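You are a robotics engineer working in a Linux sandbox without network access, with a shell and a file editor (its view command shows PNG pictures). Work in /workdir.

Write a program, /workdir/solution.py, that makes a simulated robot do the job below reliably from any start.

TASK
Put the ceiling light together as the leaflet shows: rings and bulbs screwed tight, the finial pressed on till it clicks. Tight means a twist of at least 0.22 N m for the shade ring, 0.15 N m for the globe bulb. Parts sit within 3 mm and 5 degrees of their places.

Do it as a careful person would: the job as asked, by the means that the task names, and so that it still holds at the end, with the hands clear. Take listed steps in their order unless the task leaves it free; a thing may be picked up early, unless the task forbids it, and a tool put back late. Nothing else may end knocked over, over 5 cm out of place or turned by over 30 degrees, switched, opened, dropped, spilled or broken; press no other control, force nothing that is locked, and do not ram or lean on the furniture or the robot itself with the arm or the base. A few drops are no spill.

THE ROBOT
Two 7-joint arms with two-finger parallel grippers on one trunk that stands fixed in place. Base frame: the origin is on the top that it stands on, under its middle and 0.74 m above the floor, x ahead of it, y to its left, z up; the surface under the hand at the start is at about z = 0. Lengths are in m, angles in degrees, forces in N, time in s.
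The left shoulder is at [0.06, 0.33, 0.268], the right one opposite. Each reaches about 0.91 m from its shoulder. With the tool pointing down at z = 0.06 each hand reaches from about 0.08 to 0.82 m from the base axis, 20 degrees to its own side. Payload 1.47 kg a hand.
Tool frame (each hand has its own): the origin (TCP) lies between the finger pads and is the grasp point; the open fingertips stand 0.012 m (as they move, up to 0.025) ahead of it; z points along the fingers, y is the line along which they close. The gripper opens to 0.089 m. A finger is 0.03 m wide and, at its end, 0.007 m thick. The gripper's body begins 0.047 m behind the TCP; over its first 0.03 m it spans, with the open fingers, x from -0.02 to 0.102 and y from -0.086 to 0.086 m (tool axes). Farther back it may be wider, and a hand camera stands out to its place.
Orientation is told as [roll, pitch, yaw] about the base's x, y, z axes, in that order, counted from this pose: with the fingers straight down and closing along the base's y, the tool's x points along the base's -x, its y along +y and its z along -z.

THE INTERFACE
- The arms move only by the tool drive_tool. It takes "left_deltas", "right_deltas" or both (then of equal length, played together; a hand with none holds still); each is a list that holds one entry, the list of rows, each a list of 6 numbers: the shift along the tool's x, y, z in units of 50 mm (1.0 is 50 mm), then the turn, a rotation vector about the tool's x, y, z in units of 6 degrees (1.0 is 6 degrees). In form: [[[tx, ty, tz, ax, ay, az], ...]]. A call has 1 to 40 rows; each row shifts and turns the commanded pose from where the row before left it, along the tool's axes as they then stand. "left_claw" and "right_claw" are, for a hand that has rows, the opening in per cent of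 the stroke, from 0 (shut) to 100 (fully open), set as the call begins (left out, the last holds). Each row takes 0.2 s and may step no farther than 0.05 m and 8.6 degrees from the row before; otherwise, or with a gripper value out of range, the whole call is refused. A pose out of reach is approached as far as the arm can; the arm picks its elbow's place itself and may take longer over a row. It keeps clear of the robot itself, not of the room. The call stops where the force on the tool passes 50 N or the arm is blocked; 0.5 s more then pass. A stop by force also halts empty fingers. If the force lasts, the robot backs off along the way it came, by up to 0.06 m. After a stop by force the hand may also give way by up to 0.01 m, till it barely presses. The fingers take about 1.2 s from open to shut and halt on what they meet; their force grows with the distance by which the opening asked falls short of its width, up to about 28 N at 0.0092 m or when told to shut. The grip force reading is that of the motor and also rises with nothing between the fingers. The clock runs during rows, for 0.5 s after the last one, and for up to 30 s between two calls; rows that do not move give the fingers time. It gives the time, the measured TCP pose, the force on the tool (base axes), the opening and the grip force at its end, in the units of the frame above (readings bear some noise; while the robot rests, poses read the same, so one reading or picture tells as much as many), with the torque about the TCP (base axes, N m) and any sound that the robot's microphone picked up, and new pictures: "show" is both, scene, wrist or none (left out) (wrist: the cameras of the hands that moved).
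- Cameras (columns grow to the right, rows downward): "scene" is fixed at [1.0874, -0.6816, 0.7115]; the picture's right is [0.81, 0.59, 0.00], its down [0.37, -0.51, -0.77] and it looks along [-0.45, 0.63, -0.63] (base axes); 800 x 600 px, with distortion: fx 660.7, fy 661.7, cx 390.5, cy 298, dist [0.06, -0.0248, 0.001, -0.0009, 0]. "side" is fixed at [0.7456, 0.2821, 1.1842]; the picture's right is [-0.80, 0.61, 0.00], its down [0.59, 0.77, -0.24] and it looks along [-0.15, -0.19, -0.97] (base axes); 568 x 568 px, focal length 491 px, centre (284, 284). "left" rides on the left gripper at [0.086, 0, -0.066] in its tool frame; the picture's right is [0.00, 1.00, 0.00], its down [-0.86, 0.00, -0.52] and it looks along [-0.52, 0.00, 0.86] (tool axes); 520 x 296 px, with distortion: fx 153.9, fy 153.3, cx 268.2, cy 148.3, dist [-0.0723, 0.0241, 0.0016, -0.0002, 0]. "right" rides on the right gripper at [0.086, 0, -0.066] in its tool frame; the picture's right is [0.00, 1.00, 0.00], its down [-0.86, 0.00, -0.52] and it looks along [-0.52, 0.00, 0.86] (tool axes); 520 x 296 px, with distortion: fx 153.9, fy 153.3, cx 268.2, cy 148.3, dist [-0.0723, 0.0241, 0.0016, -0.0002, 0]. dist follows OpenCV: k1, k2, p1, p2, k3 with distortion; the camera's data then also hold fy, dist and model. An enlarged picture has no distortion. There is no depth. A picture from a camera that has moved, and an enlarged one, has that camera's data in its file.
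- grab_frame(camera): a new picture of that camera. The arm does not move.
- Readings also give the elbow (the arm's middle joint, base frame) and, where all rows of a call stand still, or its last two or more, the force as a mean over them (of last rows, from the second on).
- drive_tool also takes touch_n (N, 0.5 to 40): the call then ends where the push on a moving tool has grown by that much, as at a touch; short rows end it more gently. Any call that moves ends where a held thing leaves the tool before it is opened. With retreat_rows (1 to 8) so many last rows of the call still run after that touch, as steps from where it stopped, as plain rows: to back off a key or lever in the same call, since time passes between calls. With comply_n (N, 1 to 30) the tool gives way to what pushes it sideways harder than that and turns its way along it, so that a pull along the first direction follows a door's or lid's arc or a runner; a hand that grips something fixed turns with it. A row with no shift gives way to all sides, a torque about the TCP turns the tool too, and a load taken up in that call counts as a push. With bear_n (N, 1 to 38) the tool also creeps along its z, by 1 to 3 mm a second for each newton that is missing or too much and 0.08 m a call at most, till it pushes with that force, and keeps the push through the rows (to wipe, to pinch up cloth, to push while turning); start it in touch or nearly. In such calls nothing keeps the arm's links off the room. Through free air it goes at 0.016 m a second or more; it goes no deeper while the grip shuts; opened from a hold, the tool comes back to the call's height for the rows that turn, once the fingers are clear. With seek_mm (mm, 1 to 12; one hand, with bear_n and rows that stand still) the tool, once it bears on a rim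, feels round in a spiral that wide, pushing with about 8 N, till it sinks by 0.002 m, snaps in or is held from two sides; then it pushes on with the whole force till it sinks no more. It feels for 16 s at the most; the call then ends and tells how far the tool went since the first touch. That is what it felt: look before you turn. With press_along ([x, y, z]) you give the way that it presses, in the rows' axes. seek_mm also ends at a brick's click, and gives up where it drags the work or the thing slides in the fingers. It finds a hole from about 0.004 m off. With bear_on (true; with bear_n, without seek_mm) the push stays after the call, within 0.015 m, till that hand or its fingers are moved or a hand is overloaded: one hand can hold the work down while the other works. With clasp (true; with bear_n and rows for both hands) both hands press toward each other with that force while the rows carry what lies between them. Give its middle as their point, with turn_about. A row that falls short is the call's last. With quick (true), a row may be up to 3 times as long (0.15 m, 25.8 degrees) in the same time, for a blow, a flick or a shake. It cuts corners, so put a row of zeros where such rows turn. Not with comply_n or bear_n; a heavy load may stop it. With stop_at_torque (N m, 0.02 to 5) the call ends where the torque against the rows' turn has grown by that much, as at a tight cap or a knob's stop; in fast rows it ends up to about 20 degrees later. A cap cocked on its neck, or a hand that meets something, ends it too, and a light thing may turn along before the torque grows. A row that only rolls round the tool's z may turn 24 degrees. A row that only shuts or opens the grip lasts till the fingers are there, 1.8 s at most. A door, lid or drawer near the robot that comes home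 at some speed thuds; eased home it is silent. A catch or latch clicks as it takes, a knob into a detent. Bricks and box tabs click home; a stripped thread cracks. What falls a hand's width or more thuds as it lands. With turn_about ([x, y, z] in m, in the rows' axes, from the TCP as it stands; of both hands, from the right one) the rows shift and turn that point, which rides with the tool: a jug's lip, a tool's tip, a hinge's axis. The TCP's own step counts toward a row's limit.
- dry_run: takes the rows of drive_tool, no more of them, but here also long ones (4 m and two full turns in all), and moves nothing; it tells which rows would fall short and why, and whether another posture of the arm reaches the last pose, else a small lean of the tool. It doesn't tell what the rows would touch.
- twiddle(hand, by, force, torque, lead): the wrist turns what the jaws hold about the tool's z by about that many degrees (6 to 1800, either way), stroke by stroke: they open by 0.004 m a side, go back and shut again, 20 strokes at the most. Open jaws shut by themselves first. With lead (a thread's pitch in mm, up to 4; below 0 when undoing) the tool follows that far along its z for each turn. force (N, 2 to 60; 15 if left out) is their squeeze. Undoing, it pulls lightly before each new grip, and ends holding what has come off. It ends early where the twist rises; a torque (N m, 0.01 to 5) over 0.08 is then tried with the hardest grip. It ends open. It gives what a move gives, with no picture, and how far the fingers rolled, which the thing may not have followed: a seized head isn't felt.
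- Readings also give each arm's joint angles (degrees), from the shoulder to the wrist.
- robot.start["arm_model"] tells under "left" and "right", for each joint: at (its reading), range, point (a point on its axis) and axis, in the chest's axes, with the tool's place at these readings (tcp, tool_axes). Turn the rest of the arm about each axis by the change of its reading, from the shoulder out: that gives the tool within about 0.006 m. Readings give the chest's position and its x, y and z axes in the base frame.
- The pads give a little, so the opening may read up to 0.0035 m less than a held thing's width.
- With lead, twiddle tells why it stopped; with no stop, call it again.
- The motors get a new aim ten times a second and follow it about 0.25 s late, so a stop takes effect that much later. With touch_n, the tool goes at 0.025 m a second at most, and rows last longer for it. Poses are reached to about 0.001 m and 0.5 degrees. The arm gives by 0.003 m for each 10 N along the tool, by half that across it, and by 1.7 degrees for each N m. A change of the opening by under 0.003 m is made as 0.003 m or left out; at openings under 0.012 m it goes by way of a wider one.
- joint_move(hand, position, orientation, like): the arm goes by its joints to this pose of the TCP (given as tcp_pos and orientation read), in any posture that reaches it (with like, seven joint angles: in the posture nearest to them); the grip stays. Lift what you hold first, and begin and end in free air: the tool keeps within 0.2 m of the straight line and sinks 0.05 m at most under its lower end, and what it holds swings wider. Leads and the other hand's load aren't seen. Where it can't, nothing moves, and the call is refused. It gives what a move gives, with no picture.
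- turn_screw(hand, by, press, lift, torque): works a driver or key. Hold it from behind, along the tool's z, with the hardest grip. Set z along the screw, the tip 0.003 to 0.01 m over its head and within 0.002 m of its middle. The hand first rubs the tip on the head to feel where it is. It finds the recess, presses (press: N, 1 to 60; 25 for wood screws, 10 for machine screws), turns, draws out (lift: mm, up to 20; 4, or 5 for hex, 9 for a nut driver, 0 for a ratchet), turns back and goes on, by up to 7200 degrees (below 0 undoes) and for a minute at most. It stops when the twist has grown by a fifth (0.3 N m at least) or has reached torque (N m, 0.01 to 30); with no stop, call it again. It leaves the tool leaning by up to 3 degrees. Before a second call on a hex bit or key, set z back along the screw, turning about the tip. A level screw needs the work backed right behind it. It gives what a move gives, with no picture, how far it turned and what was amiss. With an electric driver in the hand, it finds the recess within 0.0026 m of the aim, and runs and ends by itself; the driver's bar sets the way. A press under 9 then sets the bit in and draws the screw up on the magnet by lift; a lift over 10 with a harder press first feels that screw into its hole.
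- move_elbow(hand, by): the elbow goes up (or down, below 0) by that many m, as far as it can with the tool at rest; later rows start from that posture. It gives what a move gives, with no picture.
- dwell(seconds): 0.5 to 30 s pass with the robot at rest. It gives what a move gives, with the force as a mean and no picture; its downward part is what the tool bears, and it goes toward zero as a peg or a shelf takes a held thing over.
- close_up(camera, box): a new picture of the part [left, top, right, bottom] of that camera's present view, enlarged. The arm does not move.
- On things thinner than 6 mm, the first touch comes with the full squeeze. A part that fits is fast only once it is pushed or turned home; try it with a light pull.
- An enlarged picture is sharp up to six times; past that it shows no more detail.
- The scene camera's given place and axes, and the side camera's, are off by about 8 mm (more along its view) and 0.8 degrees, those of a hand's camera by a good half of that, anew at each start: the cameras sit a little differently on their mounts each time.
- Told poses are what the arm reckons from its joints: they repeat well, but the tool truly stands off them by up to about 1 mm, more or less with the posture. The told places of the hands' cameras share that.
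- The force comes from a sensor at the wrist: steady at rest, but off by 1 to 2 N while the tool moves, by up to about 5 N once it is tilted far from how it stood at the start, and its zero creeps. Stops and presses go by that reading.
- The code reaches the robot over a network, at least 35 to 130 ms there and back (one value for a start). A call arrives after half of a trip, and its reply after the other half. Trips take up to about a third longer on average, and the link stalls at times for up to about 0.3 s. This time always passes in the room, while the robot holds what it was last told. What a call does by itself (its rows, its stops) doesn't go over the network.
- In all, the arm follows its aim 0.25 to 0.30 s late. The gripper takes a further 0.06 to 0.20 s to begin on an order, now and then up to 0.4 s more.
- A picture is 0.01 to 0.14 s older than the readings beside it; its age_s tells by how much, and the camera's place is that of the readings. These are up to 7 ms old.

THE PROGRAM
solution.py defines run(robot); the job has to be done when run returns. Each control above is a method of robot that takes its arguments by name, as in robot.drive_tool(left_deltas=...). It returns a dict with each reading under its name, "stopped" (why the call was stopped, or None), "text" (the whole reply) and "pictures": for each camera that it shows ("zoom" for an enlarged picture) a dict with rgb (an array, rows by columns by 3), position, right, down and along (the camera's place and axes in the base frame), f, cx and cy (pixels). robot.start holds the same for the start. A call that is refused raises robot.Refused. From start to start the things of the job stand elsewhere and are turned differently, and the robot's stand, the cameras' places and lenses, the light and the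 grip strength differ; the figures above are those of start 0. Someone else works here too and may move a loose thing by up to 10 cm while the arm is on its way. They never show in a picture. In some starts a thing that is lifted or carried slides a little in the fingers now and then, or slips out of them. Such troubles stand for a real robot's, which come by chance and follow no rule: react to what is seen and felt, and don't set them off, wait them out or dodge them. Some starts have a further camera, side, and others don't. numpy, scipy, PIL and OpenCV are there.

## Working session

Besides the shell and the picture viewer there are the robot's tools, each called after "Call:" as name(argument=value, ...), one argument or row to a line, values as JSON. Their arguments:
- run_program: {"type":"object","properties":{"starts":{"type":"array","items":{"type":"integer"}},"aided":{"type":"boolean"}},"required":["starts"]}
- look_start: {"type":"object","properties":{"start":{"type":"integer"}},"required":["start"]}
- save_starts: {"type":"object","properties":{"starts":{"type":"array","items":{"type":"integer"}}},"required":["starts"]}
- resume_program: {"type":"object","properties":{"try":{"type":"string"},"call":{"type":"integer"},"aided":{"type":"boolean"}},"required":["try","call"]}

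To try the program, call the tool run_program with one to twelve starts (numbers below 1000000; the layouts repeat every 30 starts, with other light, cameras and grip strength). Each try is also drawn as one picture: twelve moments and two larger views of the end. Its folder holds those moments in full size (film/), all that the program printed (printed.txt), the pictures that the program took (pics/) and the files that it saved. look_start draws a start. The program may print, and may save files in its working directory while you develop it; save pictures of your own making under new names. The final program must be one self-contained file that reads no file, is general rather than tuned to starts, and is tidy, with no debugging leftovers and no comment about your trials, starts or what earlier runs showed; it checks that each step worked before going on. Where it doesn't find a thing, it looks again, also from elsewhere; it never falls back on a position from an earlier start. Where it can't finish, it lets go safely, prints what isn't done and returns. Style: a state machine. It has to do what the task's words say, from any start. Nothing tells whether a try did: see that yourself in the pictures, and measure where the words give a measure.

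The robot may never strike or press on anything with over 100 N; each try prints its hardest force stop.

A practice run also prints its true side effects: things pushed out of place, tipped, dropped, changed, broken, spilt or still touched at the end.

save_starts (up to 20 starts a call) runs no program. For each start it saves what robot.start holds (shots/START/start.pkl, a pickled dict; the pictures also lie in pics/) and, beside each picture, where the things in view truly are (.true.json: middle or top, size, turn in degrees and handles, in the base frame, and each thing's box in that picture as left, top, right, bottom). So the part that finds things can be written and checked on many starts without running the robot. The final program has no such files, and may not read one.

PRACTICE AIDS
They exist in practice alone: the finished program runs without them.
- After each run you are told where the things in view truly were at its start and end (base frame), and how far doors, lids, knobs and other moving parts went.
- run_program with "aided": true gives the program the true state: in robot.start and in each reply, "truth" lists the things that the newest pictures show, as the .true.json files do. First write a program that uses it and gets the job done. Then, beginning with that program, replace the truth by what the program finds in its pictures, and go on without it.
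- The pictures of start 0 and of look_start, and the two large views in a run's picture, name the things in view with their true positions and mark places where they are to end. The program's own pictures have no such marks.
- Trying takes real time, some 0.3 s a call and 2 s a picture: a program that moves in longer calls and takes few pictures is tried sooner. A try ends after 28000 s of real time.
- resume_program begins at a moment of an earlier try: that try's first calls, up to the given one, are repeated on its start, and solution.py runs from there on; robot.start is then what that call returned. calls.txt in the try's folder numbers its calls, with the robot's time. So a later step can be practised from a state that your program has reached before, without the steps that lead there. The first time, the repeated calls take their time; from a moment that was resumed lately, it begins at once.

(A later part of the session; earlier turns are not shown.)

```bash
cd /workdir && ls -la . src dev && wc -l src/*
```

```text
.:
total 56
drwxr-xr-x 11 agent agent 4096 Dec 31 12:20 .
drwxr-xr-x 22 root  root  4096 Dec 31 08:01 ..
drwxr-xr-x  2 agent agent 4096 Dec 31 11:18 __pycache__
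drwxr-xr-x  4 agent agent 4096 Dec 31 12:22 dev
drwxr-xr-x  2 agent agent 4096 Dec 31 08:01 pics
drwxr-xr-x 39 agent agent 4096 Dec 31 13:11 runs
drwxr-xr-x 22 agent agent 4096 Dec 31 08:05 shots
-rw-r--r--  1 agent agent 1175 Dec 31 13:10 solution.py
drwxr-xr-x  2 agent agent 4096 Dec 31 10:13 src
drwxr-xr-x  2 agent agent 4096 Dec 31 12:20 src_015
drwxr-xr-x  3 agent agent 4096 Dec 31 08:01 start0
-rw-r--r--  1 agent agent  648 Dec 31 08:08 t1.py
drwxr-xr-x  2 agent agent 4096 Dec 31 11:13 tmp

dev:
total 204
drwxr-xr-x  4 agent agent 4096 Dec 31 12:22 .
drwxr-xr-x 11 agent agent 4096 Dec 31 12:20 ..
-rw-r--r--  1 agent agent  866 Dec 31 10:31 armview.py
-rw-r--r--  1 agent agent 4153 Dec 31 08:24 base.py
-rw-r--r--  1 agent agent  255 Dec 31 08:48 boxes.txt
-rw-r--r--  1 agent agent  150 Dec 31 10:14 build.sh
-rw-r--r--  1 agent agent 1069 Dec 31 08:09 e1.py
-rw-r--r--  1 agent agent 1361 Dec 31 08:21 e2.py
-rw-r--r--  1 agent agent 1238 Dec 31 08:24 e3.py
-rw-r--r--  1 agent agent  900 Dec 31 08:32 e4.py
-rw-r--r--  1 agent agent 1421 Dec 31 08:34 e5.py
-rw-r--r--  1 agent agent 1658 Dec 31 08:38 e6.py
-rw-r--r--  1 agent agent 1913 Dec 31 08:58 e7.py
-rw-r--r--  1 agent agent 1360 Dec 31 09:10 e8.py
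-rw-r--r--  1 agent agent 1559 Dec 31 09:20 e9.py
-rw-r--r--  1 agent agent  397 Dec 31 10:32 ed.py
-rw-r--r--  1 agent agent 7467 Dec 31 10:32 fake.py
-rw-r--r--  1 agent agent 1590 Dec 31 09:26 g1.py
-rw-r--r--  1 agent agent 3043 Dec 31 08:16 g2.py
-rw-r--r--  1 agent agent 1663 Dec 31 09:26 g3.py
-rw-r--r--  1 agent agent 1384 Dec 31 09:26 g4.py
-rw-r--r--  1 agent agent 2030 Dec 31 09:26 g5.py
-rw-r--r--  1 agent agent  540 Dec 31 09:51 g6.py
-rw-r--r--  1 agent agent 1949 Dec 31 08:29 kin.py
-rw-r--r--  1 agent agent  264 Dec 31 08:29 last.sh
-rw-r--r--  1 agent agent 2816 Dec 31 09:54 lib.py
-rw-r--r--  1 agent agent  112 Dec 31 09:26 mk.sh
-rw-r--r--  1 agent agent  815 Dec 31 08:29 mont.py
drwxr-xr-x  2 agent agent 4096 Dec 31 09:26 old
-rw-r--r--  1 agent agent 3217 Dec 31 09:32 p1.py
-rw-r--r--  1 agent agent  845 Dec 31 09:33 p2.py
-rw-r--r--  1 agent agent 2130 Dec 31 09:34 p3.py
-rw-r--r--  1 agent agent 1025 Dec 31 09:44 p4.py
-rw-r--r--  1 agent agent 1362 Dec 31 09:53 p5.py
-rw-r--r--  1 agent agent  164 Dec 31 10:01 p5.sh
-rw-r--r--  1 agent agent  769 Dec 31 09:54 p6.py
-rw-r--r--  1 agent agent 1773 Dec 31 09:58 p7.py
-rw-r--r--  1 agent agent 1442 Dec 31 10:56 plan_all.py
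-rw-r--r--  1 agent agent 1616 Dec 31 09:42 plan_view.py
-rw-r--r--  1 agent agent 1145 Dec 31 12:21 raw.py
-rw-r--r--  1 agent agent 2981 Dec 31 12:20 show.py
drwxr-xr-x  2 agent agent 4096 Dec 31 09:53 src_v1
-rw-r--r--  1 agent agent 1298 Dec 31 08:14 t2.py
-rw-r--r--  1 agent agent  681 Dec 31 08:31 t3.py
-rw-r--r--  1 agent agent 4763 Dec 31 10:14 trace.py
-rw-r--r--  1 agent agent  534 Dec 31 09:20 truths.py
-rw-r--r--  1 agent agent  929 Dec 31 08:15 vis.py
-rw-r--r--  1 agent agent  813 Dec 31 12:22 x0.py

src:
total 104
drwxr-xr-x  2 agent agent  4096 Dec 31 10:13 .
drwxr-xr-x 11 agent agent  4096 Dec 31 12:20 ..
-rw-r--r--  1 agent agent  2930 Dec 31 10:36 10_geometry.py
-rw-r--r--  1 agent agent  7822 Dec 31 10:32 20_shapes.py
-rw-r--r--  1 agent agent  3237 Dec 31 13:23 25_kit.py
-rw-r--r--  1 agent agent 13881 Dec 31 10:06 30_vision.py
-rw-r--r--  1 agent agent 11239 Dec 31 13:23 35_world.py
-rw-r--r--  1 agent agent  4639 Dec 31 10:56 40_kinematics.py
-rw-r--r--  1 agent agent  6528 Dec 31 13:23 50_rig.py
-rw-r--r--  1 agent agent 11457 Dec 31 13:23 60_planner.py
-rw-r--r--  1 agent agent 21833 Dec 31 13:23 70_job.py
  113 src/10_geometry.py
  172 src/20_shapes.py
   52 src/25_kit.py
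  265 src/30_vision.py
  216 src/35_world.py
   96 src/40_kinematics.py
  135 src/50_rig.py
  204 src/60_planner.py
  448 src/70_job.py
 1701 total
```

```bash
cd /workdir && cat src/70_job.py
```

```text
# ---------------------------------------------------------------- the job

# Where the left hand stands to look: x and y from the lamp, its height and its yaw. The right hand mirrors them.
LAMP_STANDS = ((0.01, -0.02, 0.21, 295), (-0.01, 0.02, 0.25, 120))
SIDE_STANDS = ((-0.02, 0.22, 0.3, 100),)
SEARCH_STANDS = ((-0.1, 0.42, 0.27, 200), (0.08, 0.36, 0.27, 150), (0.08, 0.1, 0.27, 200), (-0.1, 0.12, 0.28, 160))
HALF_TURNS, SIDE_TURNS = np.array([0, 180]), np.array([90, 135, 180, 225, 270])
EASIEST_FIRST = (SHADE, BULB, SLEEVE, RING, TUBE, FINIAL)
SETBACKS_ALLOWED = 16


class State(enum.Enum):
    SURVEY = "survey"
    CHOOSE = "choose"
    SEARCH = "search"
    APPROACH = "approach"
    GRASP = "grasp"
    SET_ASIDE = "set_aside"
    CARRY = "carry"
    INSERT = "insert"
    SCREW = "screw"
    RELEASE = "release"
    PRESS = "press"
    CHECK = "check"
    RECOVER = "recover"
    FINISH = "finish"
    DONE = "done"


class Job:
    """The state machine: each state is a method that gives the next state or raises a Setback."""

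    def __init__(self, robot):
        self.rig, self.world = Rig(robot), World()
        self.arm = self.rig.arms[0]
        self.surveyed = False
        self.kind = self.pick = self.place = None
        self.load = self.left_at = None
        self.fastened = False
        self.setbacks, self.shunned = [], []

    def run(self):
        state = State.SURVEY
        while state is not State.DONE:
            try:
                state = getattr(self, state.value)()
            except (Setback, self.rig.robot.Refused) as trouble:
                self.setbacks.append(str(trouble))
                state = State.RECOVER
            if len(self.setbacks) >= SETBACKS_ALLOWED and state is not State.DONE:
                state = State.FINISH

    # -------- moves and looks that the states share

    def rise(self):
        goal = aloft(self.arm.aim, self.load)
        for _ in range(2):
            if goal.p[2] > self.arm.aim.p[2] + 0.005:
                stopped = self.arm.follow([(self.arm.aim.toward(goal, 0.25), 0.01), (goal, 0.03)], rest=1)
                if stopped:
                    raise Setback(stopped)

    def travel(self, goal):
        if norm(self.arm.pose.p - goal.p) < 0.003 and self.arm.pose.degrees_to(goal) < 2:
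            return
        joints = self.arm.model.solve(goal)
        if joints is None:
            raise Setback("a pose is out of reach")
        self.rise()
        for via in Planner(self.world, self.arm).route(self.arm.joints, joints, self.load):
            self.arm.fly(self.arm.model.forward(via)[0], via)
        self.arm.fly(goal, joints)

    def use(self, arm):
        """Work with this arm from now on, with the other one out of the way."""
        if arm is not self.arm:
            self.travel(self.arm.lookout)
            self.arm = arm

    def look_from(self, pose):
        self.travel(pose)
        self.arm.hold(opening=FULL_OPENING)
        return self.rig.look_down(self.arm)

    def tour(self, stands, further=0):
        poses = [Pose(self.world.frame.at_height(0).p + [x, y * self.arm.sign, z],
                      tool_axes((yaw + further) * self.arm.sign)) for x, y, z, yaw in stands]
        return [self.look_from(pose) for pose in poses if self.arm.model.solve(pose) is not None]

    def look_over_bench(self):
        return [self.rig.look_at(self.world.frame.p + [-0.02, y, 0], 0.21) for y in (0, -0.37, 0.37)]

    def look_at_lamp(self, part):
        """Views of a part at the lamp, all made to agree with the hand's camera about the lamp's place."""
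        middle = self.world.frame.p + 0.05 * UP
        views = [self.rig.look_at(part.middle, part.shape.reach + 0.015, self.arm),
                 self.rig.look_at(middle, 0.14), self.rig.look_at(middle, 0.14, self.arm)]
        if self.world.register(views, [part]) < 0.4:
            raise Setback("the lamp doesn't show where it stood")
        return views[:2]

    def measure_load(self, views=None):
        """Measure how the part sits in the fingers."""
        if not self.arm.holds(self.kind):
            raise Setback(f"the {self.kind.name} is not in the fingers")
        part = self.load.within(self.arm.pose)
        views = views or [self.rig.look_at(part.middle, self.kind.reach + 0.015, self.arm)]
        views[0].slack = 1e-5
        part, fit = max((refine(part, views, self.world.bodies(), reaches, shift=0.003, swing=0.1)
                         for reaches in ((3, 2, 1, 0.7), (12, 8, 5, 3, 2, 1, 0.7))), key=lambda found: found[1].support)
        if fit.support < 0.3:
            raise Setback(f"the {self.kind.name} doesn't show in the fingers")
        self.load = part.within(self.arm.pose.inverse())

    @property
    def post(self):
        return self.place.post.within(self.world.frame)

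    @property
    def height(self):
        """The height of the held part's foot over its post's foot."""
        return self.load.within(self.arm.pose).pose.p[2] - self.post.pose.p[2]

    def over_post(self, height):
        """The tool's pose that holds the part upright on its post's axis, with its foot at this height."""
        axes = aligning(self.arm.aim.R @ self.load.pose.axis, UP) @ self.arm.aim.R
        return Pose(self.post.point(height) - axes @ self.load.pose.p, axes)

    def downward(self):
        return (self.arm.aim.R.T @ -UP).tolist()

    def let_go(self):
        self.load = None
        self.arm.hold(opening=self.arm.width + 0.012)
        self.rise()

    def lay_down(self, tool):
        self.travel(aloft(tool, self.load))
        self.arm.follow([(tool.shifted(0.006 * UP), 0.005), (tool.shifted(-0.001 * UP), 0.001)], touch_n=3)
        self.let_go()

    def put_back(self):
        """Set the held part down where it was taken, or leave it on its post if it is on one."""
        if self.world.post_under(self.load.within(self.arm.pose)):
            self.let_go()
        else:
            self.lay_down(self.pick.tool)

    def look_below(self):
        """Look around the hand for the part that it was after."""
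        self.arm.move(self.arm.aim.shifted(0.04 * UP), opening=FULL_OPENING)
        below = self.arm.pose.at_height(0.02).p
        self.world.discover(self.kind, [self.rig.look_at(below, 0.2, arm) for arm in (self.arm, None)])

    def try_another_post(self):
        """The thread hasn't caught the part: take it on to another post, or leave that to a better grasp."""
        self.world.note_misfit(self.kind, self.place.post)
        self.setbacks.append(f"the thread didn't catch the {self.kind.name}")
        posts = self.world.posts_for(self.load.within(self.arm.pose))
        if slant(self.load) > STRAIGHT or not Planner(self.world, self.arm).best_place(self.load, posts):
            return State.RELEASE
        if self.arm.follow([(self.arm.aim.shifted(0.012 * UP), 0.002)], touch_n=8):
            self.world.misfits.discard(self.place.post)
            return State.RELEASE
        return State.CARRY

    # -------- the states

    def survey(self):
        """Find the lamp, calibrate the cameras on it, and find the leaflet and the parts."""
        further, views, near = -20 * len(self.setbacks), [], []
        for self.arm in self.rig.arms:
            views.append(self.look_from(self.arm.lookout.shifted([0, -0.02 * self.arm.sign * len(self.setbacks), 0])))
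        overview = self.rig.overview()
        inward = [self.rig.look_at([*SHARED_AREA.mean(0), 0], 0.25, arm) for arm in self.rig.arms]
        if not self.world.spot_lamp([overview] + inward):
            raise Setback("the canopy doesn't show")
        bench = self.look_over_bench()
        for arm in self.rig.arms:
            self.use(arm)
            near += self.tour(LAMP_STANDS, further)
            views += self.tour(SIDE_STANDS)
        if not self.world.calibrate(near + bench[:1]):
            raise Setback("the canopy can't be measured")
        self.world.find_leaflet([overview] + inward + near)
        for kind in EASIEST_FIRST:
            self.world.discover(kind, views + near + bench)
        self.surveyed = True
        return State.SEARCH if any(map(self.world.missing, LEAFLET_ORDER)) else State.CHOOSE

    def search(self):
        """Look for the missing parts from other places."""
        for arm in sorted(self.rig.arms, key=lambda arm: arm is not self.arm):
            if any(map(self.world.missing, LEAFLET_ORDER)):
                self.use(arm)
                views = self.tour(SEARCH_STANDS[::-1], 25 * (len(self.setbacks) % 4)) + [self.look_from(arm.lookout)]
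                views += self.look_over_bench()
                for kind in EASIEST_FIRST:
                    self.world.discover(kind, views)
        if self.kind and not self.world.loose_parts(self.kind):
            raise Setback(f"no {self.kind.name} is to be seen")
        return State.CHOOSE

    def choose(self):
        """Choose the next part in the leaflet's order, the hand and the grasp."""
        self.kind = next(filter(self.world.open_posts, LEAFLET_ORDER), None)
        if not self.kind:
            return State.FINISH
        parts = self.world.loose_parts(self.kind)
        if not parts:
            return State.SEARCH
        parts = [part for part in parts if self.world.headroom(part.skin(0.005)) > 0.012] or parts
        for ignored in ([], self.world.loose):
            planners = [(part, Planner(self.world, arm, ignored + [part]))
                        for part in parts for arm in self.rig.arms if arm.model.within_reach(part.middle)]
            offers = [pick for part, planner in planners for pick in planner.offers(part, self.shunned)]
            self.pick = (first_of_best_plan(offers, parts, self.world.open_posts(self.kind))
                         or cheapest(pick for part, planner in planners for pick in planner.picks(part, self.shunned)))
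            if self.pick:
                self.shunned.append(self.pick.tool)
                return State.APPROACH
        raise Setback(f"no {self.kind.name} lies so that it can be taken")

    def approach(self):
        """Bring the hand just over the part, and see on the way whether the part is still there."""
        self.use(self.pick.arm)
        self.travel(aloft(self.pick.tool))
        self.arm.hold(opening=self.pick.opening)
        part = self.pick.part
        around = [self.rig.look_at(part.middle, 0.15, arm) for arm in (self.arm, None)]
        self.world.review([other for other in self.world.loose
                           if other is not part and norm(other.middle - part.middle) < 0.15], around)
        self.aim_at_part(around[1:])
        tips = self.pick.tool.outward(hand_corners(self.pick.opening))[:, 2].min()
        self.arm.move(self.pick.tool.shifted((self.pick.part.skin(0.005)[:, 2].max() + 0.02 - tips) * UP))
        self.aim_at_part([self.rig.look_at(part.middle, 0.1)])
        return State.GRASP

    def aim_at_part(self, further_views):
        """Measure the chosen part closely and adapt the grasp to it."""
        before = self.pick.part
        close = self.rig.look_at(before.middle, self.kind.reach + 0.02, self.arm)
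        close.slack = 1e-5
        part = self.world.follow(before, [close] + further_views)
        if part and norm(part.middle - before.middle) < 0.008:
            planner = Planner(self.world, self.arm, [part])
            tool = min((tool for _, tool in planner.grasps(part)), key=self.pick.tool.degrees_to, default=None)
            if tool and tool.degrees_to(self.pick.tool) < 12:
                self.pick = self.pick._replace(part=part, tool=tool)
                return
        raise Setback(f"the {self.kind.name} doesn't lie as it did")

    def grasp(self):
        """Go down around the part, shut the fingers and lift it."""
        part, tool = self.pick.part, self.pick.tool
        self.arm.follow([(tool.at_height(self.arm.aim.p[2]), 0.004), (tool, 0.004)], touch_n=4)
        if self.arm.pose.p[2] > tool.p[2] + 0.003:
            raise Setback("the fingers met something on their way down")
        self.arm.hold(opening=0)
        self.world.loose.remove(part)
        if not self.arm.holds(self.kind):
            self.arm.hold(opening=self.pick.opening)
            raise Setback(f"the fingers didn't close on the {self.kind.name}")
        self.load, self.fastened = as_held(part, self.arm.pose), False
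        post = self.world.post_under(part)
        if not post:
            self.world.misfits.clear()
        elif post is self.pick.post and self.kind.pitch and slant(self.load) < STRAIGHT:
            self.place = Place(0, post, tool)
            self.measure_load(self.look_at_lamp(part))
            self.arm.follow([(self.over_post(self.height), 0.002)])
            return State.SCREW
        self.rise()
        return State.CARRY if self.pick.post else State.SET_ASIDE

    def set_aside(self):
        """Lay a part that can't be fitted from this grasp where it is easy to take."""
        spot = Planner(self.world, self.arm).clear_spot(self.pick.part, self.pick.tool)
        if not spot:
            raise Setback(f"there is no room to lay the {self.kind.name} down")
        self.lay_down(spot.tool)
        self.setbacks.append(f"the {self.kind.name} lay awkwardly")
        self.look_below()
        return State.CHOOSE

    def carry(self):
        """Bring the part over its post and line it up by what the cameras show of both."""
        self.rise()
        self.measure_load()
        planner, posts = Planner(self.world, self.arm), self.world.posts_for(self.load.within(self.arm.pose))
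        self.place = (planner.best_place(self.load, [post for post in posts if post is self.pick.post])
                      or planner.best_place(self.load, posts))
        if not self.place:
            raise Setback(f"there is no room to fit the {self.kind.name} as it is held")
        self.travel(aloft(self.place.tool, self.load))
        mouth = self.post.shape.height
        self.arm.move(self.over_post(mouth + 0.02))
        self.measure_load(self.look_at_lamp(self.load.within(self.arm.pose)))
        self.arm.move(self.over_post(mouth + 0.005), step=0.006)
        return State.INSERT

    def insert(self):
        """Lower the part onto its post, feeling for the way in if it catches."""
        self.rig.sounds.clear()
        kind, rest = self.kind, self.kind.home + self.kind.thread
        stages = [(self.post.shape.height - 0.005, 0.002), (rest + 0.004, 0.005), (kind.home - 0.003, 0.0015)]
        for feel in (4, 6, None):
            self.arm.follow([(self.arm.aim.shifted((height - self.height) * UP), step)
                             for height, step in stages if height < self.height] or [(self.arm.aim, 1)], touch_n=4)
            if feel and self.height > rest + 0.003 and self.arm.holds(kind):
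                self.arm.hold(2, bear_n=7, seek_mm=feel, press_along=self.downward())
            if not self.arm.holds(kind):
                raise Setback(f"the {kind.name} left the fingers")
            if kind.pitch and self.height < rest - kind.thread / 2:
                return self.try_another_post()
            if self.height < rest + 0.003:
                return State.SCREW if kind.pitch and slant(self.load) < STRAIGHT else State.RELEASE
        raise Setback(f"the {kind.name} doesn't go onto its post")

    def screw(self):
        """Turn the part stroke by stroke till it resists, then tighten it. If it binds early, turn it back."""
        arm, kind, height = self.arm, self.kind, self.height
        about = Pose(self.load.point(kind.waist), aligning(UP, -self.load.pose.axis))
        to_turn = 360 * (kind.thread / kind.pitch + 1.5)
        while to_turn > 0:
            stroke, before, slack_twist = arm.model.roll_left(arm.joints), arm.pose.p[2], arm.reading("ft_torque")[2]
            resists = stroke and arm.twist(stroke, about, step=16, bear_n=4, stop_at_torque=0.42 * kind.twist)
            height, to_turn = max(height + arm.pose.p[2] - before, kind.home), to_turn - max(stroke, 60)
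            if resists and self.tighten(about, slack_twist):
                if height < kind.home + 0.6 * kind.thread:
                    self.fastened = True
                    return State.RELEASE
                arm.twist(-arm.model.roll_left(arm.joints, -1), about, bear_n=2)
            arm.hold(opening=kind.width + 0.01)
            arm.move(Pose(self.post.point(height + kind.waist + TOP_GRIP), aligning(arm.aim.axis, -UP) @ arm.aim.R))
            arm.twist(-arm.model.roll_left(arm.joints, -1))
            arm.hold(opening=0)
            about = Pose()
            self.load = Body(kind, Pose(self.post.point(height))).within(arm.pose.inverse())
            if not arm.holds(kind):
                raise Setback(f"the fingers lost the {kind.name}")
        return self.try_another_post()

    def tighten(self, about, slack_twist):
        """Turn on in small steps till the wrist feels the twist that the part needs."""
        twist = 0.0
        for count in range(30):
            self.arm.twist(2.0 if count and twist < 0.1 else 1.0, about, rest=1)
            twist = self.arm.reading("ft_torque")[2] - slack_twist
            if twist >= self.kind.twist:
                return True
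        return False

    def release(self):
        """Open the fingers and take the hand off the part."""
        height = np.clip(self.height, self.kind.home, self.kind.home + self.kind.thread * (not self.fastened))
        self.left_at = Body(self.kind, Pose(self.post.point(height)))
        self.let_go()
        if self.kind is FINIAL:
            self.fastened = self.rig.heard("snap", "click")
        return State.CHECK

    def press(self):
        """Press the finial home with the shut fingertips, ever harder, till it clicks."""
        arm, tips = self.arm, finger_reach(0) * UP
        top = self.kind.home + self.kind.height + tips[2]
        outward = heading(bearing_of(self.post.pose.p - arm.model.points[1]))
        self.travel(Planner(self.world, arm).stand_over(self.post.point(top + 0.03), bearing_of(outward) + HALF_TURNS))
        self.look_at_lamp(self.kind.at_home(self.post))
        arm.hold(opening=0)
        arm.move(Pose(self.post.point(top + 0.012), arm.aim.R))
        arm.follow([(arm.aim.shifted(-0.016 * UP), 0.002)], touch_n=4)
        touch, pushed = arm.pose.outward(tips), np.zeros(3)
        for count in range(22):
            force, stray = arm.reading("ft_force"), arm.pose.outward(tips) - touch
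            if self.rig.heard("snap", "click") or norm(stray) > 0.006:
                break
            # The arm gives outward as the push grows, and a finial that sticks is rocked a little.
            step = (0.00015 * force - 0.7 * stray) * [1, 1, 0] - (force[2] < 39) * 0.0025 * (UP + 0.25 * outward)
            step += (force[2] > 30) * 0.002 * heading(90 * count)
            pushed += step
            if arm.push(step):
                break
        arm.push(0.004 * UP - pushed, rows=4)
        self.fastened = self.rig.heard("snap", "click")
        self.rise()
        arm.hold(opening=FULL_OPENING)
        return State.CHECK

    def check(self):
        """See whether the part sits in its place; in doubt, look from another side too."""
        kind, post = self.kind, self.place.post
        for last in (False, True):
            views = self.look_at_lamp(self.left_at)
            part, fit = self.world.measure(self.left_at, views)
            x, y, z = part.middle - kind.at_home(self.post).middle
            in_place = fit.support > 0.3 and max(np.hypot(x, y), abs(z)) < 0.003 and part.tilt < 5
            if in_place and (self.fastened or not (kind.pitch or kind is FINIAL)):
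                self.world.fitted[kind, post] = kind.at_home(post)
                self.world.misfits.clear()
                self.setbacks, self.shunned = [], []
                return State.CHOOSE
            if last or fit.support > 0.5 and not self.fastened and self.world.post_under(part):
                break
            yaws = bearing_of(-self.arm.pose.R[:, 0]) + SIDE_TURNS
            self.travel(Planner(self.world, self.arm).stand_over(self.post.point(0.19), yaws))
        self.setbacks.append(f"the {kind.name} isn't home yet")
        if kind is FINIAL and self.world.post_under(part):
            return State.PRESS
        if fit.support > 0.3:
            self.world.loose.append(part)
        return State.CHOOSE

    def recover(self):
        """After a setback, try again with the part in the hand, or free the hand and see how things lie."""
        self.rig.call("dwell", seconds=1.5)
        self.arm.aim = self.arm.pose
        if not self.surveyed:
            return State.SURVEY
        if self.load and self.arm.width > 0.0015:
            on_post = self.world.post_under(self.load.within(self.arm.pose))
            if len(self.setbacks) % 3 and self.arm.holds(self.kind) and not on_post:
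                return State.CARRY
            self.put_back()
        self.load = None
        self.rise()
        if self.kind and self.world.missing(self.kind):
            self.look_below()
        return State.CHOOSE

    def finish(self):
        """Let go of anything held, take the hands away and tell how the job stands."""
        for step in (lambda: self.load and self.put_back(), lambda: self.travel(self.arm.lookout)):
            try:
                step()
            except (Setback, self.rig.robot.Refused) as trouble:
                self.setbacks.append(str(trouble))
        left = [f"{len(self.world.open_posts(kind))} x {kind.name}" for kind in LEAFLET_ORDER
                if self.world.open_posts(kind)]
        if left:
            print(f"Not fitted: {', '.join(left)}. Last trouble: {self.setbacks[-1]}.")
        else:
            print("The light is put together.")
        return State.DONE


def run(robot):
    Job(robot).run()
```

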